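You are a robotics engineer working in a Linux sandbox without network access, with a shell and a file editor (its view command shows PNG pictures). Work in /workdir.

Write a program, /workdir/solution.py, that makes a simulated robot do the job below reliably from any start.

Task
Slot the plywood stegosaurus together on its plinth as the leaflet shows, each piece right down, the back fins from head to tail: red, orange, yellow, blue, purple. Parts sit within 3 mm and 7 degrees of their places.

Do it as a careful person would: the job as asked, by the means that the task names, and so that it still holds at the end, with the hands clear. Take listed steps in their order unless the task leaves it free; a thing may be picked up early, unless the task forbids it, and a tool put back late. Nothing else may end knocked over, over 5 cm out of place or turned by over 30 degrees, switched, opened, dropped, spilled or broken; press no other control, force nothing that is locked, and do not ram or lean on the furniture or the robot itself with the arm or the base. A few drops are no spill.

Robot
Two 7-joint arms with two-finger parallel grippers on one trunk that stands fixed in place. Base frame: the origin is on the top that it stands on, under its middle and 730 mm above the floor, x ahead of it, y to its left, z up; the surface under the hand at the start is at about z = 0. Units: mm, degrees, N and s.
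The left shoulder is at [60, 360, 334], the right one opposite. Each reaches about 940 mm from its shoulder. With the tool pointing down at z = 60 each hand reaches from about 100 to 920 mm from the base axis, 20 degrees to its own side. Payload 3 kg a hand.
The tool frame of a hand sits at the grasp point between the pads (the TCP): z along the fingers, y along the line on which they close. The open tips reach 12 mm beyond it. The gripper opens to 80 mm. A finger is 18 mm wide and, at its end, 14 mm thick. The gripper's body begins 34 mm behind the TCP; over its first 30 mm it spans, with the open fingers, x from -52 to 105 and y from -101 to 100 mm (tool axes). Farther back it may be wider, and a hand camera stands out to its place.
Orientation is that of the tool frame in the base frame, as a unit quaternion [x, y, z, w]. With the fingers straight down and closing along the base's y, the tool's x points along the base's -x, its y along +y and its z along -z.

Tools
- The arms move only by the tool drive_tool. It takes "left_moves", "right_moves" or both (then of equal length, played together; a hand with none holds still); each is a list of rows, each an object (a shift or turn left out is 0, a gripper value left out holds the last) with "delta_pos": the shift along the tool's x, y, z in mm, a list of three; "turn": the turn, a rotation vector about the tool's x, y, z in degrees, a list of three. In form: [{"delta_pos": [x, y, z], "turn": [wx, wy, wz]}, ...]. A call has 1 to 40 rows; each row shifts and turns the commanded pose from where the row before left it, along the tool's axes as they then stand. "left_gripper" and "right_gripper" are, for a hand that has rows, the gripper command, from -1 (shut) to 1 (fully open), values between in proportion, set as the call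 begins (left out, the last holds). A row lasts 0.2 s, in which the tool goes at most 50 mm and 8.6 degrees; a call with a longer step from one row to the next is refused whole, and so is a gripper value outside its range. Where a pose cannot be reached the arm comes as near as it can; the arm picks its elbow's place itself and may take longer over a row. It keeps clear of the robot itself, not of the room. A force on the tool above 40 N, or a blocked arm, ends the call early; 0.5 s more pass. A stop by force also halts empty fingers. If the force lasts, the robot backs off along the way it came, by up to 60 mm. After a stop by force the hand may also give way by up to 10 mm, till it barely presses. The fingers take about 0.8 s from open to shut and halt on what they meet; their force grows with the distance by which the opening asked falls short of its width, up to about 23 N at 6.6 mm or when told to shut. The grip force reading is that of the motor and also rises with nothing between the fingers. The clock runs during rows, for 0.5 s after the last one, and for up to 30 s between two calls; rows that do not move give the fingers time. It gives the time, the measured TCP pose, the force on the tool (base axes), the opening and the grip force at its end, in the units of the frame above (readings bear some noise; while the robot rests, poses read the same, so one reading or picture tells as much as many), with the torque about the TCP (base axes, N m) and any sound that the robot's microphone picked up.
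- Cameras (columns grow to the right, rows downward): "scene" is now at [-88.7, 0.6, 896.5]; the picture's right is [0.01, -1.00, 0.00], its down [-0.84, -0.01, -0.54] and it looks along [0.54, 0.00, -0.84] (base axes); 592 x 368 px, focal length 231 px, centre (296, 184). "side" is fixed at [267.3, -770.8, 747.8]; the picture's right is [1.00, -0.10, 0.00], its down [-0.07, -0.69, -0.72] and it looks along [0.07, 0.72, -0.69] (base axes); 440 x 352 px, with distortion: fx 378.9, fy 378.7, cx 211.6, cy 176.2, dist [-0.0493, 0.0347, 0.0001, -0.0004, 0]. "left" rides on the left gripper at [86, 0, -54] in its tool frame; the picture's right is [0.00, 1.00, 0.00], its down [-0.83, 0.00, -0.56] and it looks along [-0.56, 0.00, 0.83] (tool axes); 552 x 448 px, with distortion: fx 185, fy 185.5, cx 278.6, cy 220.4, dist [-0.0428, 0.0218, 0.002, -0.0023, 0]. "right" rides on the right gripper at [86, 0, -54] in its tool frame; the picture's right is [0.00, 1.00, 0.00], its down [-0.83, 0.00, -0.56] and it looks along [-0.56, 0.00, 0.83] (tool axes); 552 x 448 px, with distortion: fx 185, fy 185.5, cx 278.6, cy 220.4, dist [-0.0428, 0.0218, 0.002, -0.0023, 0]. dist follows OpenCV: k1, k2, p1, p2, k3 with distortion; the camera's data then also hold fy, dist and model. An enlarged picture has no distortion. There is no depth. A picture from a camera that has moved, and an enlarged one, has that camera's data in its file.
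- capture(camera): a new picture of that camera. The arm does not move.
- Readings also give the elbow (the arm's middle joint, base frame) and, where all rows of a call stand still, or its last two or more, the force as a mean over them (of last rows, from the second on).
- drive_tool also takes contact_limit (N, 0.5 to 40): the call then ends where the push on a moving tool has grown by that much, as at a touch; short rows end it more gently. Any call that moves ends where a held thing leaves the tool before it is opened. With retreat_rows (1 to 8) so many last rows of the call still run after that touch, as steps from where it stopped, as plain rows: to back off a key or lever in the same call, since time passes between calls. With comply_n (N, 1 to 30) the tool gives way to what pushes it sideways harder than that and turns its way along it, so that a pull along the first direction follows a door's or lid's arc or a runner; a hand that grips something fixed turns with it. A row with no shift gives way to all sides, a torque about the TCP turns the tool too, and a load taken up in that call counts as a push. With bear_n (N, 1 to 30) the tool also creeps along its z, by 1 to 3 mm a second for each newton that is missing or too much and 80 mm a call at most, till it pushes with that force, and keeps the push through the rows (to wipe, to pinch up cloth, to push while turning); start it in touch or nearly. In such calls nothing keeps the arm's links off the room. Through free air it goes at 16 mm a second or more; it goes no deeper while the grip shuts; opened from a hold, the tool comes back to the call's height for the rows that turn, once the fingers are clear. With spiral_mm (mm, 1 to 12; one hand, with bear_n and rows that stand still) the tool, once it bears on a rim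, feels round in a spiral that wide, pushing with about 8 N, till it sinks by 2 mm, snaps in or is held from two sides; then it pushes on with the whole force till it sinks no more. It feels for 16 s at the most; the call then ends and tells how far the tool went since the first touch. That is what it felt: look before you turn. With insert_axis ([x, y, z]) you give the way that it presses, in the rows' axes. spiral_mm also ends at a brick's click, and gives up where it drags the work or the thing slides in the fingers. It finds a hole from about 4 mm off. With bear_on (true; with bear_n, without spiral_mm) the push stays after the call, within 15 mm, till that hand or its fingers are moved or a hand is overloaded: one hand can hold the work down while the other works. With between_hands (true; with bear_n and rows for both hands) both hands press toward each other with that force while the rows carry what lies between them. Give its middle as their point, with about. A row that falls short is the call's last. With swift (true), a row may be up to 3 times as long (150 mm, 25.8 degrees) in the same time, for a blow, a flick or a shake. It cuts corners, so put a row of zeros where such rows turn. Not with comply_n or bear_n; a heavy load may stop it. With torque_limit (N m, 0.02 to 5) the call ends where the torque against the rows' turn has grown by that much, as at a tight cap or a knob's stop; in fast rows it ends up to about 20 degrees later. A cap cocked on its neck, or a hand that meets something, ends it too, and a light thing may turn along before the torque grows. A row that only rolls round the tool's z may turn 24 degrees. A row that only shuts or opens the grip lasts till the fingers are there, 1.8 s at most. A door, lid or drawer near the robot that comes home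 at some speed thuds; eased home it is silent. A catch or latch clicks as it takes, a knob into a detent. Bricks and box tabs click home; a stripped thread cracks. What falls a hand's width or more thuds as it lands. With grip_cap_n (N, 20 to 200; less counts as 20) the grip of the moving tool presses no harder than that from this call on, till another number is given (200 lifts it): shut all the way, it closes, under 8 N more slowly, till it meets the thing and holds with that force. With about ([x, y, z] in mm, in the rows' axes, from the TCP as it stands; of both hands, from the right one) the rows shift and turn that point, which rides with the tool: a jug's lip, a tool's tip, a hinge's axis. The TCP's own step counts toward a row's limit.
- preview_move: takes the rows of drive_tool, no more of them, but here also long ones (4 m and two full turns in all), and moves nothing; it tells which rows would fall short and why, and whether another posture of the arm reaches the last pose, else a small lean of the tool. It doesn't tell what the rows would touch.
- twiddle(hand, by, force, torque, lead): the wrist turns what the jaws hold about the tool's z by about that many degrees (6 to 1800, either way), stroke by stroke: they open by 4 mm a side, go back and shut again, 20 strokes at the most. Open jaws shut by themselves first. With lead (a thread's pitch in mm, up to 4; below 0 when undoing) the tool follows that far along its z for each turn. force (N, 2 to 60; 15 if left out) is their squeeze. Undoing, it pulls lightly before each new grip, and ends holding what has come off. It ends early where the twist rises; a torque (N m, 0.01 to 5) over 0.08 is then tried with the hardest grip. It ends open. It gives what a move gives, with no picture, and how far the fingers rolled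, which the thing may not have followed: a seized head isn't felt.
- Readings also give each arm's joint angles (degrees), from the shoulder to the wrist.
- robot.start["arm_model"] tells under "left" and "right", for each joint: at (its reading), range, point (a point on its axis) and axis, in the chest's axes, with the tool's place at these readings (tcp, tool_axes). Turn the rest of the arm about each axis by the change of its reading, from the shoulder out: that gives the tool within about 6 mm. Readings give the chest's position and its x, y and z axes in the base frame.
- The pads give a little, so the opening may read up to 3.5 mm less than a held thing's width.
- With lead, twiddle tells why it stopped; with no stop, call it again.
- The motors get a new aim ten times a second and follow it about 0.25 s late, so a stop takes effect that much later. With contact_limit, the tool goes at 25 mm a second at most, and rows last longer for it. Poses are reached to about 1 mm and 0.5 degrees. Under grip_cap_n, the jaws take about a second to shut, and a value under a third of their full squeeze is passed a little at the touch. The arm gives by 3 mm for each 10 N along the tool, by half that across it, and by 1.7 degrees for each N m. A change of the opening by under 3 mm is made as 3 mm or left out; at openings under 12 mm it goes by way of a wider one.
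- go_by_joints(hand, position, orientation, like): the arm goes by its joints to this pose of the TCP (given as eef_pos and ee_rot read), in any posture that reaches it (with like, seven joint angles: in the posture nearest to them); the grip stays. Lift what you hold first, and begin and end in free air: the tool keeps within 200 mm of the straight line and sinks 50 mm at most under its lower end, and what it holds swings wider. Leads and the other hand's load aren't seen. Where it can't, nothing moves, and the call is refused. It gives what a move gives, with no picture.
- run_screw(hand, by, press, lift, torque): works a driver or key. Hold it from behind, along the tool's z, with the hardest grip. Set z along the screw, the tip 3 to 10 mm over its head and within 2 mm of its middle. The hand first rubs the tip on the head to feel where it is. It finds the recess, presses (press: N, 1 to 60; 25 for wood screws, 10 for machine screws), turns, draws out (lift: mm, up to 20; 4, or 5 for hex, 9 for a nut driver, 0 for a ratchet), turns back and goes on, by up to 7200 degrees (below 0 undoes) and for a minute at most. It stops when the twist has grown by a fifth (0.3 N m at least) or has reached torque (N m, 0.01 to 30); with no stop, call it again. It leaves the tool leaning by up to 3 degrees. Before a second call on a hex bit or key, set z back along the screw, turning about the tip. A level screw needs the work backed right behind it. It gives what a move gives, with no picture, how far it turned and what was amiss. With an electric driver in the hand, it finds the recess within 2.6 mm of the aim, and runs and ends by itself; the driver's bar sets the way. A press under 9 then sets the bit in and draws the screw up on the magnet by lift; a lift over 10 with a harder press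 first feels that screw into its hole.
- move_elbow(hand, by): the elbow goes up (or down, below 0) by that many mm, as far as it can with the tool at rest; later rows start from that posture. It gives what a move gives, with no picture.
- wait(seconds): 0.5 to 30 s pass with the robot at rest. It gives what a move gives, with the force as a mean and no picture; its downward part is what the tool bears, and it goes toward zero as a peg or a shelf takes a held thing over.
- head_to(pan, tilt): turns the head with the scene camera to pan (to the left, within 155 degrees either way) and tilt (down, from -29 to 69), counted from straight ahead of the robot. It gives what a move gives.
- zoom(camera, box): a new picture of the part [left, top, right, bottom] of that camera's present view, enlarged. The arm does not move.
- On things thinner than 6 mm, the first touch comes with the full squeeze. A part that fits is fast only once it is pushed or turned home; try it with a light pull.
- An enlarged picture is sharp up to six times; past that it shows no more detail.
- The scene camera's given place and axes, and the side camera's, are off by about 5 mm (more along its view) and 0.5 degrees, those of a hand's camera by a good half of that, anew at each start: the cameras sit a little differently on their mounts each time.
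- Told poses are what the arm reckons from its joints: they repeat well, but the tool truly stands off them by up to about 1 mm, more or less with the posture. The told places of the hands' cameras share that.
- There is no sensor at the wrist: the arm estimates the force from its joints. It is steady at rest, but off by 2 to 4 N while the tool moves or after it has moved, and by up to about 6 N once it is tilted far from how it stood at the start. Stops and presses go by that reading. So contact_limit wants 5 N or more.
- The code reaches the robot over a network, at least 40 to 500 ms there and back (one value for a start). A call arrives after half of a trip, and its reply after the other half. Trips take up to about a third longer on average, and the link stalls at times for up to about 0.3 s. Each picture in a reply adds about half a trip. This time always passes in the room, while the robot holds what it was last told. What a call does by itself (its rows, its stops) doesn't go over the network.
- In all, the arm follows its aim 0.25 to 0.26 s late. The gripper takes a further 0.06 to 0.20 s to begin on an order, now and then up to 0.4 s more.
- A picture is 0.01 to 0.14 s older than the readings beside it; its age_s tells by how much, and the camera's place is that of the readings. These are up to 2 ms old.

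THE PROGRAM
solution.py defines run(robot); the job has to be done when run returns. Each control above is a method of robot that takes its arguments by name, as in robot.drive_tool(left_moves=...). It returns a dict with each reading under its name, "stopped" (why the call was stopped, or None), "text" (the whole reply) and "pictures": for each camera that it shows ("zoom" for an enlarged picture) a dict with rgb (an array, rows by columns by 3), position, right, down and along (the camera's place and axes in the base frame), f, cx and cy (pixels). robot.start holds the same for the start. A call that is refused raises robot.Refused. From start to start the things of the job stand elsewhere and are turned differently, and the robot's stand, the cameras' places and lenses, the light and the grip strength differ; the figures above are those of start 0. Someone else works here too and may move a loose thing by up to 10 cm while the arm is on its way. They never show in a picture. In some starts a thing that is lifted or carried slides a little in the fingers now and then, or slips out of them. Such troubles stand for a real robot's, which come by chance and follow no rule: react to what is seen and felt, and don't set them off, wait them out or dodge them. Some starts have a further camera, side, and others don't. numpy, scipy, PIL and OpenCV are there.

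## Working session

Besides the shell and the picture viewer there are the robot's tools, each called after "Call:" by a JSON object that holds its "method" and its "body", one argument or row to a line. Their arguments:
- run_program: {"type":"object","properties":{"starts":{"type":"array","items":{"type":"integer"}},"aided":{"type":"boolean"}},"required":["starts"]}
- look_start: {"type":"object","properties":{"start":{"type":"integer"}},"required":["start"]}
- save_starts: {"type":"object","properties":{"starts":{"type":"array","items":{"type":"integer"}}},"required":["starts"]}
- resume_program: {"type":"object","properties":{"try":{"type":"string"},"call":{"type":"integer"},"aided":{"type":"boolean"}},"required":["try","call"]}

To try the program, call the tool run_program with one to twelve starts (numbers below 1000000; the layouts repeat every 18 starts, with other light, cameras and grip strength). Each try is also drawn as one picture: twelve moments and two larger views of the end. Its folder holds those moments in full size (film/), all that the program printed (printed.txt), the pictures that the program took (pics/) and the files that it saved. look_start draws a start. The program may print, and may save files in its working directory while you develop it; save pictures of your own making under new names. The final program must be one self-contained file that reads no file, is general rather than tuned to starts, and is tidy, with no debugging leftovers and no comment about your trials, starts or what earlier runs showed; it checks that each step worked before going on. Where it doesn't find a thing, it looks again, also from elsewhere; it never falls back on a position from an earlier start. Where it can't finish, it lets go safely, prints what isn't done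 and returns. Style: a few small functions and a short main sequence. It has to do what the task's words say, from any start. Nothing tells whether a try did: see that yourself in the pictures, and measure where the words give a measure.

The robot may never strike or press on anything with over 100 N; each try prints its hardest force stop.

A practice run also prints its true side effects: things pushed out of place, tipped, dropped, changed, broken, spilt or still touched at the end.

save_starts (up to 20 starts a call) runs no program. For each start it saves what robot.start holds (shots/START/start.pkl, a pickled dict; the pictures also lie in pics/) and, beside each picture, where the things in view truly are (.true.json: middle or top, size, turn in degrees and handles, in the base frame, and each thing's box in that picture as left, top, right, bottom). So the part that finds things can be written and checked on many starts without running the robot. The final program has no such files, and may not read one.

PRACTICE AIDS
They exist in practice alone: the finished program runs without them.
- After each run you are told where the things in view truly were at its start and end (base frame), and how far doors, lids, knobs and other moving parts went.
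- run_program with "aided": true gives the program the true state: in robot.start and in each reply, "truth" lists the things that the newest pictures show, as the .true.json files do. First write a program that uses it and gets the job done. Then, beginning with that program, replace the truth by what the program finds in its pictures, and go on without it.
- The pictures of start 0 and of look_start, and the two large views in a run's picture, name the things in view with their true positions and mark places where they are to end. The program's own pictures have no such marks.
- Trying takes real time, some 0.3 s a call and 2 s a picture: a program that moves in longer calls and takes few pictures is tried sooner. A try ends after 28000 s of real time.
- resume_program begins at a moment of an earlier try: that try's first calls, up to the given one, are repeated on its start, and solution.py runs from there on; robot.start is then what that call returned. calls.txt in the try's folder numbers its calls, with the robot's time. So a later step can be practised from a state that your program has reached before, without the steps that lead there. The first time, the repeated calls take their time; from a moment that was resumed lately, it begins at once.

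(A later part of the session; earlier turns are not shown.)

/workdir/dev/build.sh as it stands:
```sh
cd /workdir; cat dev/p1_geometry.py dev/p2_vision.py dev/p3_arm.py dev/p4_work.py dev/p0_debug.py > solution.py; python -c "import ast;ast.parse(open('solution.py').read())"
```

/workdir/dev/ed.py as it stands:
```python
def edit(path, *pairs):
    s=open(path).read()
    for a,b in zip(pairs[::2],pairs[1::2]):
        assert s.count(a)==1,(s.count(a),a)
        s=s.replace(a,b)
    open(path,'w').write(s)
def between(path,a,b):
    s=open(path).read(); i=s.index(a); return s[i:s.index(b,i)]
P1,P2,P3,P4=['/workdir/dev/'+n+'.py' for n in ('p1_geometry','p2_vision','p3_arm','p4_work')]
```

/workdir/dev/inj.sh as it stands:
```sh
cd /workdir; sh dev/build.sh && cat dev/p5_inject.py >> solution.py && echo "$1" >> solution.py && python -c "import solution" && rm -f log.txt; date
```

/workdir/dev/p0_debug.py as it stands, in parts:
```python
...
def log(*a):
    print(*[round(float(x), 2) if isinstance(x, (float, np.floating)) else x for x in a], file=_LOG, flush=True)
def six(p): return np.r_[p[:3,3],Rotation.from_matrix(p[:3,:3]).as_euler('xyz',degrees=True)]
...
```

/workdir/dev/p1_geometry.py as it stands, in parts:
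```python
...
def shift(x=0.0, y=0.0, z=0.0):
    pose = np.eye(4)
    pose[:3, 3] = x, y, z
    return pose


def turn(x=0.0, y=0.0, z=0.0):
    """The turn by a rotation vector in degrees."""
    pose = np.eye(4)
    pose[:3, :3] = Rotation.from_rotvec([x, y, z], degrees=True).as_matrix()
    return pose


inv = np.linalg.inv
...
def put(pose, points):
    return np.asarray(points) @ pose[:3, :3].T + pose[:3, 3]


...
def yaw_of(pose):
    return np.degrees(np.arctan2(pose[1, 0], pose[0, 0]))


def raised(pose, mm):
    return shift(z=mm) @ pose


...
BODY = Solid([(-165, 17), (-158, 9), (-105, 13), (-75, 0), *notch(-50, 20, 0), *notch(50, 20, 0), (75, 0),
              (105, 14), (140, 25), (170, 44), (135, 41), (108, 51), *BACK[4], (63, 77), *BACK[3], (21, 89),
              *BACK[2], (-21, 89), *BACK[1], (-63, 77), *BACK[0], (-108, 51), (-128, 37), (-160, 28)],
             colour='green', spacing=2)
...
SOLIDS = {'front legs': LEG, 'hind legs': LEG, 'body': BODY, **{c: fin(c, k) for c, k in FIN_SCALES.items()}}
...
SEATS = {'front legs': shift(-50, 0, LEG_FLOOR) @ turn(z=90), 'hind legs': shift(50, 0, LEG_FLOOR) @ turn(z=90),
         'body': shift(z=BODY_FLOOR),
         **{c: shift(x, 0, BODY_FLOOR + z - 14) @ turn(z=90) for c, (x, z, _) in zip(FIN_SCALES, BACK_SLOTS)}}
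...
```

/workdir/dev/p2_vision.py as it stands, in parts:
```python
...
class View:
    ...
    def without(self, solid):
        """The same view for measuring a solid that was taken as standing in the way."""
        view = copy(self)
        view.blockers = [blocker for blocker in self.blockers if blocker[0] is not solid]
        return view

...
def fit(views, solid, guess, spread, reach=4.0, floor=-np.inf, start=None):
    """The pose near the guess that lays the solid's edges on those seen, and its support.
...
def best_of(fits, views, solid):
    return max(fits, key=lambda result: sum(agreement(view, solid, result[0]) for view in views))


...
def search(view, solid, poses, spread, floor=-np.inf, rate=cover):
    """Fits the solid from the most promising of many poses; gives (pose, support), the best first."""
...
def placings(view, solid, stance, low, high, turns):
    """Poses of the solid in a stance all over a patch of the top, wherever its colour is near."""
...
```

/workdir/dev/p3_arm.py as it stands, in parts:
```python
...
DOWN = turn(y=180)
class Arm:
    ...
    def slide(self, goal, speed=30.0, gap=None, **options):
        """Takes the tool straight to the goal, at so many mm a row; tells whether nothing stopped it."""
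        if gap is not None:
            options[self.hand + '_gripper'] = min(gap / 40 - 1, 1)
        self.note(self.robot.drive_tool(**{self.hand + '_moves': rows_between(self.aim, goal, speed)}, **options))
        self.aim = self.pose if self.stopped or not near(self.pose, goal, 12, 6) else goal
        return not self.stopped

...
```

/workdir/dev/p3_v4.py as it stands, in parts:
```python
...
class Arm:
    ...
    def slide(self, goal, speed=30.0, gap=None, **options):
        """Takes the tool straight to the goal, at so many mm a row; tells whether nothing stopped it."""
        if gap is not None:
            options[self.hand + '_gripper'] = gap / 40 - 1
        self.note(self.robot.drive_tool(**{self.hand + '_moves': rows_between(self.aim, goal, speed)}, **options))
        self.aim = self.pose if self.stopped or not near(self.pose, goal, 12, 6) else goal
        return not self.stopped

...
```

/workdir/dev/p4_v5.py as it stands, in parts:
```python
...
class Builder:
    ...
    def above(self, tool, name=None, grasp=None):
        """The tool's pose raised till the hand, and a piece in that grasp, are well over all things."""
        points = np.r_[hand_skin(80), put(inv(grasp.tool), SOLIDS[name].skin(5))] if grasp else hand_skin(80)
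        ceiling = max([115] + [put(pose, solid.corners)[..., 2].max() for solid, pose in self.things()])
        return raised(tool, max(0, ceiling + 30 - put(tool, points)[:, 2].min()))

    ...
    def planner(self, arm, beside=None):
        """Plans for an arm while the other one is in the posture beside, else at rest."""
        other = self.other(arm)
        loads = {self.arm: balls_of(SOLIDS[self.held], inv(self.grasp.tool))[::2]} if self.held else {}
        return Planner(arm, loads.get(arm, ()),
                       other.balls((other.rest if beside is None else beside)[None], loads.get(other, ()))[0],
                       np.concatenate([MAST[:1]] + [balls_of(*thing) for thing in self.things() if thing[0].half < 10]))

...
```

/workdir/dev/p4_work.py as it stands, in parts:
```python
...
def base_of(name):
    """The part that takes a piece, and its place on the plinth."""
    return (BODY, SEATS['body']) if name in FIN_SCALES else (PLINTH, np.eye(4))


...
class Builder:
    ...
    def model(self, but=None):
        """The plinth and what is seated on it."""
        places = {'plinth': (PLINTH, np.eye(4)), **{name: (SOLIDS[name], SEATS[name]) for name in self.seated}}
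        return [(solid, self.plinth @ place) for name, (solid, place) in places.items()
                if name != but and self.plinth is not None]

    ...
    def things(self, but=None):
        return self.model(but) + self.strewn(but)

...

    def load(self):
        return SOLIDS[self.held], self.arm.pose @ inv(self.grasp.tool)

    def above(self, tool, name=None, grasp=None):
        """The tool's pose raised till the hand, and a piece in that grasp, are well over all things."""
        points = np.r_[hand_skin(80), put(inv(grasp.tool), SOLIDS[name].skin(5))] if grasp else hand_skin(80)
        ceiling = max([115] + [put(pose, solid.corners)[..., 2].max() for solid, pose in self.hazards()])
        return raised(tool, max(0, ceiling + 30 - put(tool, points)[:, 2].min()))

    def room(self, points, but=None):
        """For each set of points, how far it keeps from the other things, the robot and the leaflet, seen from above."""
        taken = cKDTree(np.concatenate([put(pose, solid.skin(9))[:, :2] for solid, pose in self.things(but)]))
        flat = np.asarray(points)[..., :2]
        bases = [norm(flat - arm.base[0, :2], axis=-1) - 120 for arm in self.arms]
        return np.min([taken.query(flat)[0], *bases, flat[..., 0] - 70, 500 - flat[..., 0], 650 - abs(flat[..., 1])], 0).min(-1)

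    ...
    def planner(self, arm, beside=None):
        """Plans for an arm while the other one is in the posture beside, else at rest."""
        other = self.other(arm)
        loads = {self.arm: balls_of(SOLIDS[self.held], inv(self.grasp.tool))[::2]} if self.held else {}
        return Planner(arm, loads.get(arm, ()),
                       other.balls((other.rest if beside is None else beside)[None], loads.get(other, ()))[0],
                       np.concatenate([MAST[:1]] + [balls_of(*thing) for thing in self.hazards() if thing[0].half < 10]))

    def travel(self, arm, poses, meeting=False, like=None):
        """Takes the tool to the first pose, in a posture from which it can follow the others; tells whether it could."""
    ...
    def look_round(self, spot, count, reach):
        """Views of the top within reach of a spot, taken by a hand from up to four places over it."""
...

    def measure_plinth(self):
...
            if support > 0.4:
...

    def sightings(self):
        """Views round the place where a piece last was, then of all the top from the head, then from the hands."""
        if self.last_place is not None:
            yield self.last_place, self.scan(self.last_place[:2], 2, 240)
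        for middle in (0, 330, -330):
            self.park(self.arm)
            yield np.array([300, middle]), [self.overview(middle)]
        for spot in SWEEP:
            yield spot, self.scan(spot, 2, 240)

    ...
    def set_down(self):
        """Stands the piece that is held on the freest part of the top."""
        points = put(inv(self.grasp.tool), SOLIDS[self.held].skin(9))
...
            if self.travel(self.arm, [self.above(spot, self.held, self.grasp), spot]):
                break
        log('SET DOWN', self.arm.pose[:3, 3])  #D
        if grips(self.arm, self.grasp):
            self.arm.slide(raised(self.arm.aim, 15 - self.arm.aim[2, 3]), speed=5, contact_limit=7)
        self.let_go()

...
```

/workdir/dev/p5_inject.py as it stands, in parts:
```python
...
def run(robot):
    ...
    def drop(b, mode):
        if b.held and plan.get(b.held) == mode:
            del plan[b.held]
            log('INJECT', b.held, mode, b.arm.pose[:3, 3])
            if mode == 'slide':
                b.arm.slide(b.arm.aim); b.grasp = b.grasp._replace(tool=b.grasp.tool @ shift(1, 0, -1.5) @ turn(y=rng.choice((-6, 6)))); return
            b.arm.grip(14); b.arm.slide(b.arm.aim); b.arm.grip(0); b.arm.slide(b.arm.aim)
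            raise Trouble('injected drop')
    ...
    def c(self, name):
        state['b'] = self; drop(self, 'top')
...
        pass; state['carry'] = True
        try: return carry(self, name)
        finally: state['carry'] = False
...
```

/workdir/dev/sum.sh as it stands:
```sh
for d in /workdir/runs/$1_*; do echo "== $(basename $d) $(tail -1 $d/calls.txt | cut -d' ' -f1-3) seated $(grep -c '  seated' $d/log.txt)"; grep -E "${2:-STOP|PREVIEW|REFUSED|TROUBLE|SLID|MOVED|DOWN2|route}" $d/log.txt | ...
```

Call:
{"method": "run_program", "body": {
  "starts": [213,214,215],
  "aided": true
}}

```text
start 213: the program ran to its end; ended at 756 s after 558 calls; force stops 0; side effects: none; picture: runs/031_start213/film.png
truly, at the start (base frame, mm): leg piece middle [286.0, 377.0, 62.0], turned 38.0 degrees; leg piece middle [321.0, 333.0, 62.0], turned 38.0 degrees; stegosaurus body middle [435.0, 14.0, 57.0], turned -81.0 degrees; red back fin middle [257.0, -180.0, 38.0], turned -19.0 degrees; orange back fin middle [214.0, -304.0, 42.0], turned -19.0 degrees; yellow back fin middle [243.0, -221.0, 46.0], turned -19.0 degrees; blue back fin middle [271.0, -138.0, 44.0], turned -19.0 degrees; purple back fin middle [228.0, -263.0, 40.0], turned -19.0 degrees; stegosaurus leaflet middle [584.0, 337.0, 133.0], turned -92.0 degrees; leg rack middle [303.0, 355.0, 12.0], turned -52.0 degrees; body rack middle [435.0, 16.0, 12.0], turned 9.0 degrees
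truly, at the end (base frame, mm): leg piece middle [290.0, 100.0, 66.0], turned 0.0 degrees; leg piece middle [290.0, 0.0, 66.0], turned 180.0 degrees; stegosaurus body middle [291.0, 48.0, 120.0], turned -90.0 degrees; red back fin middle [290.0, 134.0, 136.0], turned 0.0 degrees; orange back fin middle [290.0, 92.0, 159.0], turned 0.0 degrees; yellow back fin middle [291.0, 50.0, 169.0], turned 0.0 degrees; blue back fin middle [291.0, 8.0, 161.0], turned 0.0 degrees; purple back fin middle [291.0, -34.0, 138.0], turned 0.0 degrees; letter p type block middle [340.0, -730.0, 12.0], turned -90.0 degrees; letter o type block middle [240.0, -730.0, 12.0], turned -90.0 degrees; letter d type block middle [340.0, -805.0, 12.0], turned -90.0 degrees; star type block middle [240.0, -805.0, 12.0], turned -90.0 degrees; star type block middle [140.0, -730.0, 12.0], turned -90.0 degrees; letter n type block middle [340.0, -880.0, 12.0], turned -90.0 degrees; letter t type block middle [140.0, -805.0, 12.0], turned -90.0 degrees; leg rack middle [303.0, 355.0, 12.0], turned -52.0 degrees
The stegosaurus is built.

start 214: the program ran to its end; ended at 2336 s after 1449 calls; force stops 1, the hardest at 198 N; side effects: none; picture: runs/031_start214/film.png
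truly, at the start (base frame, mm): leg piece middle [307.0, 352.0, 62.0], turned -10.0 degrees; leg piece middle [297.0, 296.0, 62.0], turned -10.0 degrees; stegosaurus body middle [429.0, 39.0, 57.0], turned -94.0 degrees; red back fin middle [278.0, -126.0, 38.0], turned -10.0 degrees; orange back fin middle [255.0, -256.0, 42.0], turned -10.0 degrees; yellow back fin middle [271.0, -169.0, 46.0], turned -10.0 degrees; blue back fin middle [286.0, -83.0, 44.0], turned -10.0 degrees; purple back fin middle [263.0, -213.0, 40.0], turned -10.0 degrees; stegosaurus leaflet middle [575.0, 352.0, 133.0], turned -89.0 degrees; body rack middle [429.0, 42.0, 12.0], turned -4.0 degrees; fin rack middle [271.0, -169.0, 12.0], turned -100.0 degrees; leg rack middle [302.0, 324.0, 12.0], turned -100.0 degrees; slate plinth middle [290.0, 100.0, 15.0], turned -90.0 degrees
truly, at the end (base frame, mm): leg piece middle [376.0, 138.0, 21.0], turned -46.0 degrees; leg piece middle [273.0, 20.0, 35.0], turned 32.0 degrees; stegosaurus body middle [402.0, 216.0, 24.0], turned 146.0 degrees; red back fin middle [305.0, 285.0, 5.0], turned 136.0 degrees; orange back fin middle [370.0, 277.0, 13.0], turned 110.0 degrees; yellow back fin middle [381.0, 263.0, 4.0], turned -54.0 degrees; blue back fin middle [389.0, 10.0, 24.0], turned -69.0 degrees; purple back fin middle [383.0, -257.0, 5.0], turned 8.0 degrees; letter p type block middle [340.0, -680.0, 12.0], turned -90.0 degrees; letter o type block middle [240.0, -680.0, 12.0], turned -90.0 degrees; letter d type block middle [340.0, -755.0, 12.0], turned -90.0 degrees; star type block middle [240.0, -755.0, 12.0], turned -90.0 degrees; star type block middle [140.0, -680.0, 12.0], turned -90.0 degrees; letter n type block middle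 [340.0, -830.0, 12.0], turned -90.0 degrees; fin rack middle [313.0, -395.0, 12.0], turned -109.0 degrees; letter u type block middle [240.0, -830.0, 12.0], turned -90.0 degrees
The blue fin has to wait: no hand gets at it
The purple fin has to wait: no hand gets at it
LOST body [427. 171. 177.]
LOST body [344. 178. 161.]
LOST body [345. 173. 167.]
LOST body [476. 140. 630.]
LOST body [389. 268. 158.]
Giving up: the fingers missed it
Not seated: body, red, orange, yellow, blue, purple

start 215: the program ran to its end; ended at 4710 s after 3438 calls; force stops 7, the hardest at 90 N; side effects: none; picture: runs/031_start215/film.png
truly, at the start (base frame, mm): leg piece middle [203.0, 256.0, 62.0], turned 24.0 degrees; leg piece middle [226.0, 205.0, 62.0], turned 24.0 degrees; stegosaurus body middle [379.0, 28.0, 57.0], turned -87.0 degrees; red back fin middle [303.0, -223.0, 38.0], turned -7.0 degrees; orange back fin middle [286.0, -354.0, 42.0], turned -7.0 degrees; yellow back fin middle [297.0, -266.0, 46.0], turned -7.0 degrees; blue back fin middle [308.0, -179.0, 44.0], turned -7.0 degrees; purple back fin middle [292.0, -310.0, 40.0], turned -7.0 degrees; stegosaurus leaflet middle [543.0, 217.0, 133.0], turned -86.0 degrees; body rack middle [379.0, 30.0, 12.0], turned 3.0 degrees; fin rack middle [297.0, -266.0, 12.0], turned -97.0 degrees; slate plinth middle [240.0, 0.0, 15.0], turned -90.0 degrees; leg rack middle [214.0, 230.0, 12.0], turned -66.0 degrees
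truly, at the end (base frame, mm): leg piece middle [240.0, 50.0, 66.0], turned 0.0 degrees; leg piece middle [240.0, -50.0, 66.0], turned 0.0 degrees; stegosaurus body middle [428.0, 333.0, 17.0], turned -100.0 degrees; red back fin middle [459.0, 415.0, 26.0], turned 14.0 degrees; orange back fin middle [379.0, 432.0, 5.0], turned -41.0 degrees; yellow back fin middle [274.0, 414.0, 5.0], turned 172.0 degrees; blue back fin middle [394.0, 352.0, 5.0], turned -18.0 degrees; purple back fin middle [69.0, 82.0, 5.0], turned -99.0 degrees; letter p type block middle [290.0, -780.0, 12.0], turned -90.0 degrees; letter o type block middle [190.0, -780.0, 12.0], turned -90.0 degrees; letter d type block middle [290.0, -855.0, 12.0], turned -90.0 degrees; star type block middle [190.0, -855.0, 12.0], turned -90.0 degrees
LOST hind legs [235. 209. 217.]
LOST hind legs [361. -94. 227.]
LOST body [379.  29. 208.]
LOST orange [380. 354. 239.]
The orange fin has to wait: its seat is not where it was seen
The yellow fin has to wait: its seat is not where it was seen
The blue fin has to wait: the left hand did not get there (stopped in row 18 (left hand): the arm was blocked (arm near the robot's body); the commanded pose is now the measured one)
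LOST purple [ 394. -171.  227.]
The purple fin has to wait: the left arm was stopped on its way (stopped (left hand): the force on the tool passed its limit at 52 N (the readings are from after the stop); the commanded pose is now the measured one)
Giving up: it is not where it was seen
Not seated: body, red, orange, yellow, blue, purple
```

```bash
cd /workdir; sh dev/sum.sh 031 'INJECT|STOP|TROUBLE|route|SHOVE|shoved|TUMBLE|PASSES|SET DOWN|AMISS|plinth' 150 | grep -v 'injected drop'
```

```text
== 031_start213 558 756.2 s seated 14
  plinth seen [295.13  49.31  -2.44   0.03  -0.25 -90.3 ] 0.7
  plinth seen [290.43  50.18  -0.44   0.32   0.07 -89.81] 0.77
  plinth [290.44  50.19  -0.41   0.39   0.09 -89.81] 0.77
INJECT move red [ 38.64 -77.78]
TROUBLE red it is not where it was seen [ 315.1 -263.4  235.1] 80.1
INJECT move orange [ 49.53 -32.41]
TROUBLE orange it is not where it was seen [ 283.1 -342.7  238.8] 80.1
== 031_start214 1447 2336.2 s seated 10
  plinth seen [296.08  98.38   0.83   0.08   0.27 -89.99] 0.69
  plinth seen [290.01 100.36  -0.16   0.14   0.17 -89.87] 0.78
  plinth [290.03 100.37  -0.13   0.18   0.19 -89.87] 0.78
INJECT move red [77.42 34.49]
TROUBLE red it is not where it was seen [375.6 -95.3 236.1] 80.0
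INJECT move orange [38.15 -2.81]
TROUBLE orange it is not where it was seen [ 311.6 -265.7  239.1] 80.0
INJECT move yellow [-23.4  -58.75]
TROUBLE yellow it is not where it was seen [ 268.3 -233.   263.7] 80.0
INJECT plinth [86.75  9.06]
TROUBLE blue its seat is not where it was seen [392.4  64.9 276.9] 8.9
TROUBLE blue its seat is not where it was seen [392.4  65.1 276.9] 8.9
SET DOWN [ 319.8 -499.6  291.1]
  plinth seen [313.31 100.23   0.34   0.02   0.13 -90.09] 0.09
  plinth [372.63  97.    -0.09   0.16   0.18 -94.14] 0.25
  TUMBLE [ 330.28 -500.94   17.85   -0.17  -65.05    0.45] [ 301.29 -501.07   31.34] 0.95
TROUBLE blue its seat is not where it was seen [347.3  56.5 277.8] 8.9
TROUBLE blue its seat is not where it was seen [347.3  56.5 277.9] 8.9
SET DOWN [ 319.9 -500.2  289.4]
  plinth seen [299.69  98.41   0.91  -0.04  -0.17 -78.84] 0.09
  plinth [372.19  97.37   0.11   0.14   0.19 -94.11] 0.26
  TUMBLE [ 354.52 -516.89    5.55   89.73   -0.06  -63.51] [ 325.9  -531.15    5.7 ] 0.82
TROUBLE blue the fingers missed it [ 348.1 -519.7   73.7] 50.0
TROUBLE blue it is not where it was seen [ 348.  -520.   246.8] 80.0
  TUMBLE [ 345.85 -601.8     5.99   90.28   -0.49  -61.99] [ 317.62 -616.82    5.84] 0.8
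PASSES blue [1.5, 1.5, 3.0, 3.0, 3.2] [1.7, 1.7, 1.8, 1.9, 1.9, 1.9]
TROUBLE blue its seat is not where it was seen [387.8  53.5 276. ] 8.9
TROUBLE blue its seat is not where it was seen [389.   53.3 275.9] 8.9
SET DOWN [389.   53.3 275.9]
  plinth seen [324.41  99.73  -0.11  -0.02   0.15 -85.89] 0.13
  plinth [371.84  97.65  -0.26   0.07   0.27 -93.86] 0.31
  TUMBLE [355.55  51.96  25.92  -1.33  45.02   1.09] [378.14  53.14  48.51] 1.0
INJECT plinth [-35.91 -55.83]
TROUBLE purple its seat is not where it was seen [347.8 -45.3 277.6] 8.6
TROUBLE purple its seat is not where it was seen [347.8 -45.3 277.6] 8.6
SET DOWN [347.8 -45.3 277.6]
  plinth seen [302.09 100.41  -1.06   0.07  -0.16 -88.53] 0.2
  plinth [332.82  35.04  -2.47   0.11   0.27 -94.01] 0.12
  AMISS body
  AMISS red
  AMISS orange
  AMISS yellow
    STOP left stopped in row 2 (left hand): the force on the tool passed its limit at 198 N (the readings are from after the stop); the commanded pose
  TUMBLE [306.17  81.05  59.81  14.63  20.21 -86.12] [295.85  65.27 100.67] 0.18
  TUMBLE [ 323.25  150.36   54.4  -112.04   11.49  -19.4 ] [333.93 190.82  37.85] 0.74
TROUBLE body the fingers missed it [273.8 226.4 121.3] 79.4
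TROUBLE body the fingers missed it [273.9 227.6 121.7] 79.4
TROUBLE body the fingers missed it [291.9 225.7 112.9] 79.4
    STOP right stopped in row 6 (right hand): the held thing left the tool; the commanded pose is now the measured one [424.6 168.4  97.6] 0.0 [-2.7 -
TROUBLE body it slipped out of the fingers [426.5 170.7 176.9] 0.0
  TUMBLE [291.04 166.25  37.17 -93.72   1.38 -34.5 ] [316.42 203.29  34.25] 0.68
TROUBLE body the fingers missed it [243.7 242.7 106.3] 79.4
TROUBLE body the fingers missed it [262.2 236.9 103.4] 79.4
TROUBLE body the fingers missed it [440.5 106.   91.4] 39.5
TROUBLE body it is not where it was seen [244.2 243.6 165.1] 79.6
  TUMBLE [267.82 184.76  36.55 -92.64   1.92 -36.09] [294.25 221.13  34.48] 0.83
TROUBLE body the fingers missed it [222.9 260.9 106.4] 79.6
    STOP right stopped in row 3 (right hand): the held thing left the tool; the commanded pose is now the measured one [343.4 179.  160.6] 8.9 [-2.1 -
TROUBLE body it slipped out of the fingers [344.2 178.1 161. ] 0.0
  TUMBLE [ 264.83  192.48   37.47 -100.78   -0.17  -51.78] [299.57 219.81  29.05] 0.82
    STOP right stopped in row 3 (right hand): the held thing left the tool; the commanded pose is now the measured one [345.3 174.2 168.2] 39.3 [-1.7 
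TROUBLE body it slipped out of the fingers [345.3 172.4 167.4] 0.0
  TUMBLE [ 269.98  201.73   38.9  -111.75    0.11  -59.14] [305.84 223.19  22.22] 0.79
PASSES body [0.0, 0.0, 1.5, 1.5, 3.0] [5.5, 5.5, 5.5, 5.5, 5.8, 6.1]
    STOP right stopped (right hand): the held thing left the tool; the commanded pose is now the measured one [477.5 136.8 633.8] 0.0 [ 2.6 -7.   5.9]
TROUBLE body the right arm was stopped on its way (stopped (right hand): the held thing left the tool; the commanded pose is now the measured one) [47
  TUMBLE [381.8  176.15  27.52  90.78   1.97 106.54] [424.94 188.94  26.91] 0.86
    STOP right stopped in row 3 (right hand): the held thing left the tool; the commanded pose is now the measured one [389.2 268.3 158.2] 0.9 [-0.3  
TROUBLE body it slipped out of the fingers [389.3 268.4 158.1] 0.0
  TUMBLE [378.42 177.5   27.4   92.45   0.54 145.56] [403.86 214.57  25.47] 0.85
TROUBLE body the fingers missed it [454.7 175.2  94.3] 79.6
== 031_start215 3424 4709.8 s seated 6
  plinth seen [252.28  -5.64  -2.65   0.05  -0.18 -89.82] 0.68
  plinth seen [241.39  -0.47  -0.27   0.44   0.18 -89.96] 0.78
  plinth [241.43  -0.46  -0.21   0.57   0.19 -89.96] 0.77
    STOP right stopped in row 4 (right hand): the held thing left the tool; the commanded pose is now the measured one [234.2 208.5 146.8] 0.0 [0.  0.
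TROUBLE hind legs it slipped out of the fingers [235.3 209.  217.4] 0.0
TROUBLE hind legs it is not where it was seen [272.8 218.4 217.2] 79.9
  TUMBLE [260.33 221.37   9.82   5.72  12.44  24.56] [272.03 221.29  57.92] 0.96
    STOP right stopped (right hand): the held thing left the tool; the commanded pose is now the measured one [360.3 -93.8 226.6] 0.0 [0.5 1.1 0.1] 27
TROUBLE hind legs the right arm was stopped on its way (stopped (right hand): the held thing left the tool; the commanded pose is now the measured one
  TUMBLE [ 395.33 -331.54    4.85   89.91    0.09  140.88] [ 426.56 -293.14    4.93] 0.98
PASSES hind legs [0.0, 0.0, 0.0, 0.0, 0.5] [0.5, 0.5, 1.1, 1.1, 1.1, 1.1]
INJECT move body [ 14.73 -58.87]
TROUBLE body it is not where it was seen [395.  -28.7 208.1] 79.9
    STOP left stopped in row 4 (left hand): the held thing left the tool; the commanded pose is now the measured one [379.6  29.  135.3] 0.0 [ 0.6 -0.
TROUBLE body it slipped out of the fingers [379.2  28.7 207.4] 0.0
INJECT move red [ 55.98 -27.87]
TROUBLE red it is not where it was seen [ 339.7 -246.6  235.6] 79.9
INJECT plinth [-39.52  55.25]
TROUBLE orange its seat is not where it was seen [216.5  97.8 239.6] 9.0
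TROUBLE orange its seat is not where it was seen [216.5  97.8 239.6] 9.0
SET DOWN [379.7 368.8 252.7]
  plinth seen [240.41  -0.09   0.08   0.05  -0.24 -90.22] 0.23
  plinth [206.92  62.63  -0.36   0.6    0.22 -85.21] 0.04
  TUMBLE [382.52 375.79   0.53   0.62   0.22 -89.92] [382.19 375.68  30.62] 1.0
TROUBLE orange the fingers missed it [382.  396.1  89.1] 19.9
TROUBLE orange its seat is not where it was seen [222.  105.  239.3] 9.0
TROUBLE orange its seat is not where it was seen [222.  105.  239.3] 9.0
SET DOWN [380.5 370.2 252.8]
  plinth seen [243.87   0.57   0.03  -0.04   0.03 -91.38] 0.22
  plinth [207.03  63.51  -0.43   0.61   0.24 -86.44] 0.05
  TUMBLE [381.42 377.04   0.6    0.49   0.24 -89.82] [381.17 376.91  30.69] 1.0
TROUBLE orange its seat is not where it was seen [222.8 105.7 238.1] 9.0
TROUBLE orange its seat is not where it was seen [222.8 105.7 238.1] 9.0
SET DOWN [379.5 369.5 251.8]
  plinth seen [ 264.97   -9.51    0.02   -0.03    0.11 -107.8 ] 0.14
  plinth [207.16  63.09  -0.51   0.58   0.25 -86.39] 0.05
  TUMBLE [381.06 375.2    0.51   0.6    0.05 -89.98] [380.75 375.17  30.6 ] 1.0
    STOP left stopped in row 4 (left hand): the held thing left the tool; the commanded pose is now the measured one [377.3 354.1 104.6] 0.0 [-1.4  0.
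TROUBLE orange it slipped out of the fingers [379.6 354.4 239.3] 0.0
  TUMBLE [378.96 338.67  18.55  -1.15  67.58  88.78] [378.95 366.49  30.02] 1.0
TROUBLE orange its seat is not where it was seen [233.7 105.8 239.6] 8.3
TROUBLE orange its seat is not where it was seen [233.7 105.8 239.6] 8.3
SET DOWN [380.3 370.  258.3]
    STOP left stopped in row 34 (left hand): the force on the tool passed its limit at 44 N (the readings are from after the stop); the commanded pose
  plinth seen [ 256.44  -13.76    0.21   -0.03    0.15 -100.33] 0.15
  plinth [206.54  62.84  -0.54   0.59   0.25 -85.96] 0.04
  TUMBLE [383.07 368.4    0.74   0.59   0.21 -89.71] [382.76 368.28  30.83] 1.0
TROUBLE orange its seat is not where it was seen [222.2 105.2 238. ] 9.0
TROUBLE orange its seat is not where it was seen [222.2 105.2 238. ] 9.0
SET DOWN [379.8 369.9 251.6]
  plinth seen [255.66 -13.88  -0.48  -0.07   0.23 -99.89] 0.24
  plinth [207.69  62.76  -0.8    0.57   0.28 -86.33] 0.06
  TUMBLE [381.48 376.04   0.97   0.66   0.23 -90.04] [381.13 375.92  31.05] 1.0
TROUBLE orange its seat is not where it was seen [223.4 104.8 236.7] 9.0
TROUBLE orange its seat is not where it was seen [223.4 104.8 236.7] 9.0
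SET DOWN [379.5 369.7 250.4]
  plinth seen [255.08  -0.53  -0.03   0.    -0.02 -97.98] 0.26
  plinth [207.43  62.98  -0.91   0.56   0.29 -86.45] 0.05
INJECT move yellow [ 51.99 -74.78]
TROUBLE yellow it is not where it was seen [ 369.4 -341.3  238.3] 79.7
TROUBLE yellow its seat is not where it was seen [226.4  62.8 237.9] 9.0
TROUBLE yellow its seat is not where it was seen [226.3  62.8 237.9] 9.0
SET DOWN [378.6 368.4 251.6]
  plinth seen [244.15  -0.86  -0.19   0.25  -0.45 -88.67] 0.16
  plinth [204.16  62.46  -0.93   0.58   0.28 -85.74] 0.03
  TUMBLE [380.53 374.68  53.1    0.21  27.07 -90.18] [380.35 359.27  83.24] 1.0
INJECT plinth [-68.61  11.2 ]
TROUBLE yellow its seat is not where it was seen [153.8  76.4 239.7] 9.0
TROUBLE yellow its seat is not where it was seen [153.8  76.4 239.7] 9.0
SET DOWN [380.4 370.  252.3]
  plinth seen [241.55 -26.42  -0.22   0.02   0.24 -89.99] 0.17
  plinth [129.18  69.12  -0.98   0.58   0.28 -78.46] 0.03
  TUMBLE [ 362.83  391.34    5.14   90.21    0.76 -139.95] [341.05 417.25   5.01] 0.83
    route 74.74
PASSES yellow [1.5, 1.5, 1.5, 1.5, 2.0] [1.6, 1.6, 1.9, 1.9, 1.9, 1.9]
TROUBLE yellow its seat is not where it was seen [147.   72.3 237.9] 9.0
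TROUBLE yellow its seat is not where it was seen [147.   72.3 237.9] 9.0
SET DOWN [379.2 369.1 251.5]
  plinth seen [240.62  -0.54  -0.06   0.03   0.04 -90.18] 0.27
  plinth [133.33  61.98  -0.93   0.6    0.29 -78.95] 0.02
  TUMBLE [381.97 345.42  17.63  -0.78 -62.54  92.43] [382.78 315.39  33.23] 1.0
TROUBLE yellow its seat is not where it was seen [152.4  64.8 240.9] 9.0
TROUBLE yellow its seat is not where it was seen [152.4  64.7 240.8] 9.0
SET DOWN [380.3 369.8 254.3]
  plinth seen [241.76  -0.2   -0.37   0.37   0.12 -90.04] 0.35
  plinth [133.25  53.79  -1.06   0.62   0.29 -78.08] 0.07
  TUMBLE [383.09 343.49  17.98   1.13  62.51 -91.11] [381.85 313.49  33.6 ] 1.0
TROUBLE yellow its seat is not where it was seen [151.9  56.6 239.8] 9.0
TROUBLE yellow its seat is not where it was seen [150.7  56.6 239.7] 9.0
SET DOWN [380.  370.1 252.6]
  plinth seen [241.7   -0.72   0.14   0.46   0.3  -90.07] 0.37
  plinth [130.76  51.5   -1.08   0.64   0.28 -76.18] 0.04
  TUMBLE [381.16 345.66  18.35  -0.89 -62.46  91.27] [381.3  315.64  33.99] 1.0
TROUBLE yellow its seat is not where it was seen [148.7  55.  239.8] 9.0
TROUBLE yellow its seat is not where it was seen [148.7  55.  239.8] 9.0
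SET DOWN [380.  370.3 252.2]
  plinth seen [241.74   0.04   0.04   0.4    0.09 -90.05] 0.29
  plinth [132.79  54.96  -1.14   0.63   0.3  -78.25] 0.06
  TUMBLE [381.21 345.29  17.94   0.49  62.62 -87.81] [382.07 315.24  33.51] 0.95
TROUBLE yellow its seat is not where it was seen [150.8  57.4 239.7] 9.0
SET DOWN [380.  369.9 252.5]
  plinth seen [241.61  -0.14   0.14   0.36   0.25 -90.07] 0.37
  plinth [130.69  53.15  -1.21   0.64   0.29 -76.55] 0.04
INJECT move blue [-76.59  26.81]
TROUBLE blue it is not where it was seen [ 252.3 -155.6  238. ] 79.9
TROUBLE blue its seat is not where it was seen [157.8  15.5 237.4] 9.0
TROUBLE blue its seat is not where it was seen [157.8  15.5 237.4] 9.0
SET DOWN [379.8 340.3 250. ]
  plinth seen [241.25  -0.41  -0.29   0.32   0.05 -89.97] 0.35
  plinth [132.9   52.8   -1.17   0.65   0.3  -77.88] 0.05
  TUMBLE [380.11 323.71  18.2   -0.84 -64.95  91.51] [380.4  294.75  31.73] 1.0
TROUBLE blue its seat is not where it was seen [159.7  14.8 240.1] 9.0
TROUBLE blue its seat is not where it was seen [159.7  14.8 240.1] 9.0
SET DOWN [379.7 339.8 253. ]
  plinth seen [241.38  -0.02  -0.14   0.23   0.3  -89.97] 0.3
  plinth [131.49  51.17  -1.19   0.65   0.3  -76.99] 0.03
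  TUMBLE [353.63 324.89   5.83  90.62  -0.34 -24.96] [340.14 295.91   5.48] 0.98
PASSES blue [1.7, 1.7, 2.0, 2.0, 3.0] [1.9, 1.9, 2.1, 2.1, 2.1, 2.1]
TROUBLE blue its seat is not where it was seen [158.3  13.1 238.3] 9.0
TROUBLE blue its seat is not where it was seen [158.3  13.1 238.3] 9.0
SET DOWN [380.2 370.1 252.7]
  plinth seen [241.47  -0.44  -0.44   0.32   0.02 -90.04] 0.31
  plinth [132.68  53.27  -1.18   0.66   0.31 -77.74] 0.05
  TUMBLE [379.95 357.75  45.39 178.38  71.97  88.81] [380.22 327.35  35.5 ] 0.99
TROUBLE blue its seat is not where it was seen [160.3  15.5 239.9] 9.0
TROUBLE blue its seat is not where it was seen [160.3  15.5 239.9] 9.0
SET DOWN [380.  340.1 252.6]
  plinth seen [241.48  -0.16   0.21   0.2    0.25 -90.08] 0.37
  plinth [132.88  52.82  -1.18   0.66   0.31 -77.78] 0.04
  TUMBLE [381.08 325.64  14.52   0.57 -45.24 -90.52] [380.97 348.34  37.03] 1.0
TROUBLE blue its seat is not where it was seen [161.   14.9 239.3] 9.0
TROUBLE blue its seat is not where it was seen [161.   15.  238.7] 9.0
SET DOWN [379.9 370.3 253.7]
  plinth seen [241.29   0.01  -0.32   0.1    0.18 -90.07] 0.32
  plinth [132.82  53.93  -1.23   0.68   0.32 -78.03] 0.05
  TUMBLE [422.7  349.07  16.82 100.75  -0.49 -20.49] [411.75 319.63  10.86] 0.98
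TROUBLE blue the fingers missed it [415.9 332.   83.4] 49.8
    STOP left stopped in row 8 (left hand): the force on the tool passed its limit at 40 N (the readings are from after the stop); the commanded pose 
TROUBLE blue the fingers missed it [415.1 331.4  83.9] 49.8
    STOP left stopped in row 18 (left hand): the arm was blocked (arm near the robot's body); the commanded pose is now the measured one [411.9 324.4 
TROUBLE blue the left hand did not get there (stopped in row 18 (left hand): the arm was blocked (arm near the robot's body); the commanded pose is no
INJECT move purple [-65.51 -16.3 ]
TROUBLE purple it is not where it was seen [ 247.7 -326.7  237.3] 79.9
TROUBLE purple its seat is not where it was seen [168.4 -25.5 237. ] 9.0
TROUBLE purple its seat is not where it was seen [168.3 -25.4 237. ] 9.0
SET DOWN [ 379.6 -500.3  251. ]
  plinth seen [240.02  -0.16   0.1    0.08   0.07 -90.03] 0.23
  plinth [133.59  54.18  -1.22   0.67   0.31 -77.18] 0.02
  TUMBLE [ 379.72 -481.51   35.24  174.42  -76.79  -83.33] [ 380.17 -508.46   28.95] 0.5
  TUMBLE [ 379.86 -508.41    0.84    0.14   -0.03  -90.13] [ 379.79 -508.4    28.52] 0.99
INJECT plinth [73.7 40.4]
TROUBLE purple its seat is not where it was seen [246.3  16.5 236.8] 9.0
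TROUBLE purple its seat is not where it was seen [246.2  16.7 236.7] 9.0
SET DOWN [ 380.2 -470.1  250.2]
  plinth seen [240.    -0.42   0.11   0.16  -0.18 -90.07] 0.34
  plinth [208.61  94.3   -1.1    0.7    0.28 -75.65] 0.01
  TUMBLE [ 380.07 -460.95    0.72   -0.07    0.05   89.67] [ 380.03 -460.92   28.4 ] 0.99
TROUBLE purple its seat is not where it was seen [246.6  15.7 238.3] 9.0
TROUBLE purple its seat is not where it was seen [246.6  15.8 238.1] 9.0
SET DOWN [ 379.9 -469.6  251.3]
  plinth seen [240.07  -0.26   0.04   0.12  -0.16 -90.08] 0.36
  plinth [205.57  91.84  -2.44   0.76   0.31 -74.3 ] 0.01
  TUMBLE [ 380.01 -460.53    0.86   -0.11    0.04   89.8 ] [ 379.95 -460.51   28.53] 1.0
    STOP right stopped (right hand): the held thing left the tool; the commanded pose is now the measured one [ 394.1 -170.4  227. ] 0.0 [ 0.  -1.  -1
TROUBLE purple the right arm was stopped on its way (stopped (right hand): the held thing left the tool; the commanded pose is now the measured one) [
  TUMBLE [334.47 -42.51  15.07  77.38  33.84 -21.35] [327.77 -68.89  20.09] 0.94
INJECT plinth [-7.91 39.13]
PASSES purple [0.0, 1.5, 1.5, 2.0, 3.0] [0.1, 0.1, 0.1, 0.2, 0.2, 0.2]
TROUBLE purple its seat is not where it was seen [231.8  51.5 235.9] 9.0
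TROUBLE purple its seat is not where it was seen [231.8  51.5 235.8] 9.0
SET DOWN [231.8  51.5 235.9]
  plinth seen [241.48  32.84   0.07  -0.01   0.03 -89.88] 0.16
  plinth [198.91 141.33  -2.79   0.75   0.34 -78.14] 0.03
    STOP left stopped (left hand): the force on the tool passed its limit at 90 N (the readings are from after the stop); the commanded pose is now th
TROUBLE purple the left arm was stopped on its way (stopped (left hand): the force on the tool passed its limit at 90 N (the readings are from after t
    STOP left stopped (left hand): the force on the tool passed its limit at 70 N (the readings are from after the stop); the commanded pose is now th
TROUBLE purple the left arm was stopped on its way (stopped (left hand): the force on the tool passed its limit at 70 N (the readings are from after t
    STOP left stopped (left hand): the force on the tool passed its limit at 40 N (the readings are from after the stop); the commanded pose is now th
TROUBLE purple the left arm was stopped on its way (stopped (left hand): the force on the tool passed its limit at 40 N (the readings are from after t
    STOP left stopped (left hand): the force on the tool passed its limit at 52 N (the readings are from after the stop); the commanded pose is now th
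TROUBLE purple the left arm was stopped on its way (stopped (left hand): the force on the tool passed its limit at 52 N (the readings are from after t
  AMISS body
  AMISS red
  TUMBLE [240.83  -0.26  75.78   0.14   0.13 -89.87] [240.72  -0.36 120.78] 0.83
TROUBLE body its seat is not where it was seen [197.2 139.2 208.7] 9.0
TROUBLE body its seat is not where it was seen [197.2 139.2 208.7] 9.0
SET DOWN [379.8 369.9 208.9]
  plinth seen [244.74  32.58   1.52  -0.01  -0.39 -93.04] 0.24
  plinth [198.63 139.15  -2.8    0.76   0.35 -78.63] 0.01
  TUMBLE [382.05 378.94  53.73   0.38 -22.7   89.94] [382.33 361.58  95.24] 0.85
INJECT plinth [-63.3   34.34]
PASSES body [29.0, 29.0, 29.0, 29.0, 29.0] [29.1, 30.9, 31.8, 31.8, 31.8, 31.8]
TROUBLE body 1.25 is not a number from -1 to 1 [400.1  -0.2 300. ] 9.0
PASSES body [29.0, 29.0, 29.0, 29.0, 29.0] [29.1, 30.9, 31.9, 31.9, 31.9, 31.9]
TROUBLE body 1.25 is not a number from -1 to 1 [399.4   0.  299.7] 9.0
SET DOWN [380.  369.8 208.9]
  plinth seen [240.17  64.04   0.12   0.06  -0.31 -90.07] 0.28
  plinth [135.33 173.5   -2.8    0.76   0.35 -74.17] 0.0
  TUMBLE [382.67 376.93  49.05  -0.29  21.46 -89.84] [382.94 360.47  90.93] 0.65
  TUMBLE [382.88 376.53  48.83   0.24 -21.16  90.18] [383.12 360.28  90.8 ] 0.92
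TROUBLE body its seat is not where it was seen [136.1 171.1 208.7] 11.1
TROUBLE body its seat is not where it was seen [136.1 171.  208.8] 11.1
SET DOWN [380.8 370.6 238.5]
  plinth seen [240.08  64.22  -0.33   0.04  -0.33 -90.03] 0.28
  plinth [135.33 173.5   -2.8    0.76   0.35 -74.17] 0.0
  TUMBLE [355.99 278.42  13.8  -85.15   4.43 -85.53] [400.72 281.62  17.6 ] 0.77
TROUBLE body the fingers missed it [375.6 359.4  91.5] 79.9
TROUBLE body the fingers missed it [392.  192.3  79.2] 79.9
TROUBLE body the fingers missed it [392.2 192.1  79.8] 79.9
TROUBLE body the fingers missed it [375.7 360.8  92.3] 79.9
TROUBLE body the fingers missed it [383.3 341.   88.8] 79.9
    STOP left stopped in row 12 (left hand): the force on the tool passed its limit at 40 N (the readings are from after the stop); the commanded pose
TROUBLE body the fingers missed it [395.  212.1  80.5] 79.9
TROUBLE body the fingers missed it [386.  158.2  68.6] 79.9
TROUBLE body it is not where it was seen [365.9 395.7 179.1] 79.9
```

```bash
cd /workdir && cat > /tmp/e.py <<'E'
exec(open('dev/ed.py').read())
edit(P3, "= gap / 40 - 1", "= min(gap / 40 - 1, 1)")
edit(P4, """    def load(self):""", '''    def hazards(self):
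        """The things and, to be safe, each piece of unknown whereabouts as if it stood loosely on its seat."""
        astray = self.lifted - {self.held, *self.loose, *self.seated}
        return self.things() + [(SOLIDS[name], raised(self.plinth @ SEATS[name], 20)) for name in sorted(astray)]

    def load(self):''',
"[..., 2].max() for solid, pose in self.things()])", "[..., 2].max() for solid, pose in self.hazards()])",
"for thing in self.things() if thing[0].half < 10]", "for thing in self.hazards() if thing[0].half < 10]",
between(P4, "    def measure_plinth(", "    def sightings("), '''    def measure_plinth(self):
        """Measures the plinth's place from close by, by the body once that sits on it."""
        solid, place = base_of('red' if 'body' in self.seated else 'body')
        spot, spread, yaw = self.plinth[:2, 3], (20, 20, 2, 0.3, 0.3, 3), round(yaw_of(self.plinth))
        for view in self.look_round(spot, 1, 240 if solid is BODY else 190):
            for other, _ in self.model():
                view = view.without(other)
            poses = placings(view, solid, place, spot - 120, spot + 120, range(yaw - 30, yaw + 31, 5))
            guesses = [self.plinth @ place] + [pose for pose, _ in search(view, solid, poses, spread, 2)]
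            pose, support = best_of([fit([view], solid, guess, spread, 12, 2) for guess in guesses], [view], solid)
            log('  plinth', six(pose @ inv(place)), support)  #D
            if support > 0.4:
                self.plinth = pose @ inv(place)

''',
between(P4, "        spots = [shift(x, y, 30) @ turn(z=yaw) @ DOWN", "        log('SET DOWN'"), """        spots = [shift(x, y, 30) @ turn(z=yaw) @ DOWN for x, y, yaw in product(range(200, 420, 40), range(-520, 400, 40), (0, 90))]
        for spot in (spots[i] for i in np.argsort(-self.room([put(spot, points) for spot in spots]))[:100]):
            if self.travel(self.arm, [self.above(spot, self.held, self.grasp), spot]):
                break
""")
edit('dev/p5_inject.py', "state['b'] = self; drop(self, 'top');", """state['b'] = self; drop(self, 'top')
        if plan.get(self.held) == 'tip':
            self.arm.slide(shift(rng.uniform(-10, 60) * (name == 'body'), rng.uniform(-80, 80), 0) @ self.arm.aim @ turn(x=rng.choice((-30, 30)))); drop(self, 'tip')
        pass;""")
E
python /tmp/e.py; grep -n "plinth_in" dev/p4_work.py; sh dev/inj.sh "MODES=['tip']; CHANCE={'*':0,'body':1}; MOVEP=.25"
```

```text
104:def plinth_in(view, area):
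289:            self.plinth = plinth_in(view, area)
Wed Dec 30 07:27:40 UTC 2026
```

Call:
{"method": "run_program", "body": {
  "starts": [214,215],
  "aided": true
}}

```text
start 214: the program ran to its end; ended at 3527 s after 2070 calls; force stops 0; side effects: none; picture: runs/032_start214/film.png
truly, at the start (base frame, mm): leg piece middle [307.0, 352.0, 62.0], turned -10.0 degrees; leg piece middle [297.0, 296.0, 62.0], turned -10.0 degrees; stegosaurus body middle [429.0, 39.0, 57.0], turned -94.0 degrees; red back fin middle [278.0, -126.0, 38.0], turned -10.0 degrees; orange back fin middle [255.0, -256.0, 42.0], turned -10.0 degrees; yellow back fin middle [271.0, -169.0, 46.0], turned -10.0 degrees; blue back fin middle [286.0, -83.0, 44.0], turned -10.0 degrees; purple back fin middle [263.0, -213.0, 40.0], turned -10.0 degrees; stegosaurus leaflet middle [575.0, 352.0, 133.0], turned -89.0 degrees; body rack middle [429.0, 42.0, 12.0], turned -4.0 degrees; fin rack middle [271.0, -169.0, 12.0], turned -100.0 degrees; leg rack middle [302.0, 324.0, 12.0], turned -100.0 degrees; slate plinth middle [290.0, 100.0, 15.0], turned -90.0 degrees
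truly, at the end (base frame, mm): leg piece middle [284.0, 151.0, 61.0], turned -164.0 degrees; leg piece middle [289.0, 50.0, 66.0], turned 0.0 degrees; stegosaurus body middle [400.0, -358.0, 45.0], turned 90.0 degrees; red back fin middle [278.0, -126.0, 38.0], turned -10.0 degrees; orange back fin middle [255.0, -256.0, 42.0], turned -10.0 degrees; yellow back fin middle [271.0, -169.0, 46.0], turned -10.0 degrees; blue back fin middle [286.0, -83.0, 44.0], turned -10.0 degrees; purple back fin middle [263.0, -213.0, 40.0], turned -10.0 degrees; letter p type block middle [340.0, -680.0, 12.0], turned -90.0 degrees; letter o type block middle [240.0, -680.0, 12.0], turned -90.0 degrees; letter d type block middle [340.0, -755.0, 12.0], turned -90.0 degrees; star type block middle [240.0, -755.0, 12.0], turned -90.0 degrees; star type block middle [140.0, -680.0, 12.0], turned -90.0 degrees; letter n type block middle [340.0, -830.0, 12.0], turned -90.0 degrees; letter u type block middle [240.0, -830.0, 12.0], turned -90.0 degrees; letter t type block middle [140.0, -755.0, 12.0], turned -90.0 degrees
LOST body [438. 120. 210.]
LOST body [420. 287. 175.]
Giving up: it does not go into its slot
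Not seated: body, red, orange, yellow, blue, purple

start 215: the program ran to its end; ended at 1164 s after 816 calls; force stops 0; side effects: none; picture: runs/032_start215/film.png
truly, at the start (base frame, mm): leg piece middle [203.0, 256.0, 62.0], turned 24.0 degrees; leg piece middle [226.0, 205.0, 62.0], turned 24.0 degrees; stegosaurus body middle [379.0, 28.0, 57.0], turned -87.0 degrees; red back fin middle [303.0, -223.0, 38.0], turned -7.0 degrees; orange back fin middle [286.0, -354.0, 42.0], turned -7.0 degrees; yellow back fin middle [297.0, -266.0, 46.0], turned -7.0 degrees; blue back fin middle [308.0, -179.0, 44.0], turned -7.0 degrees; purple back fin middle [292.0, -310.0, 40.0], turned -7.0 degrees; stegosaurus leaflet middle [543.0, 217.0, 133.0], turned -86.0 degrees; body rack middle [379.0, 30.0, 12.0], turned 3.0 degrees; fin rack middle [297.0, -266.0, 12.0], turned -97.0 degrees; slate plinth middle [240.0, 0.0, 15.0], turned -90.0 degrees; leg rack middle [214.0, 230.0, 12.0], turned -66.0 degrees
truly, at the end (base frame, mm): leg piece middle [240.0, -50.0, 66.0], turned 0.0 degrees; leg piece middle [240.0, 48.0, 66.0], turned 0.0 degrees; stegosaurus body middle [312.0, 46.0, 30.0], turned -90.0 degrees; red back fin middle [303.0, -223.0, 38.0], turned -7.0 degrees; orange back fin middle [286.0, -354.0, 42.0], turned -7.0 degrees; yellow back fin middle [297.0, -266.0, 46.0], turned -7.0 degrees; blue back fin middle [308.0, -179.0, 44.0], turned -7.0 degrees; purple back fin middle [292.0, -310.0, 40.0], turned -7.0 degrees; letter p type block middle [290.0, -780.0, 12.0], turned -90.0 degrees; letter o type block middle [190.0, -780.0, 12.0], turned -90.0 degrees; letter d type block middle [290.0, -855.0, 12.0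], turned -90.0 degrees; star type block middle [190.0, -855.0, 12.0], turned -90.0 degrees
LOST body [387.  77. 207.]
LOST body [369. -33. 162.]
LOST body [320. 142. 159.]
Giving up: it had to be shoved into the open
Not seated: body, red, orange, yellow, blue, purple
```

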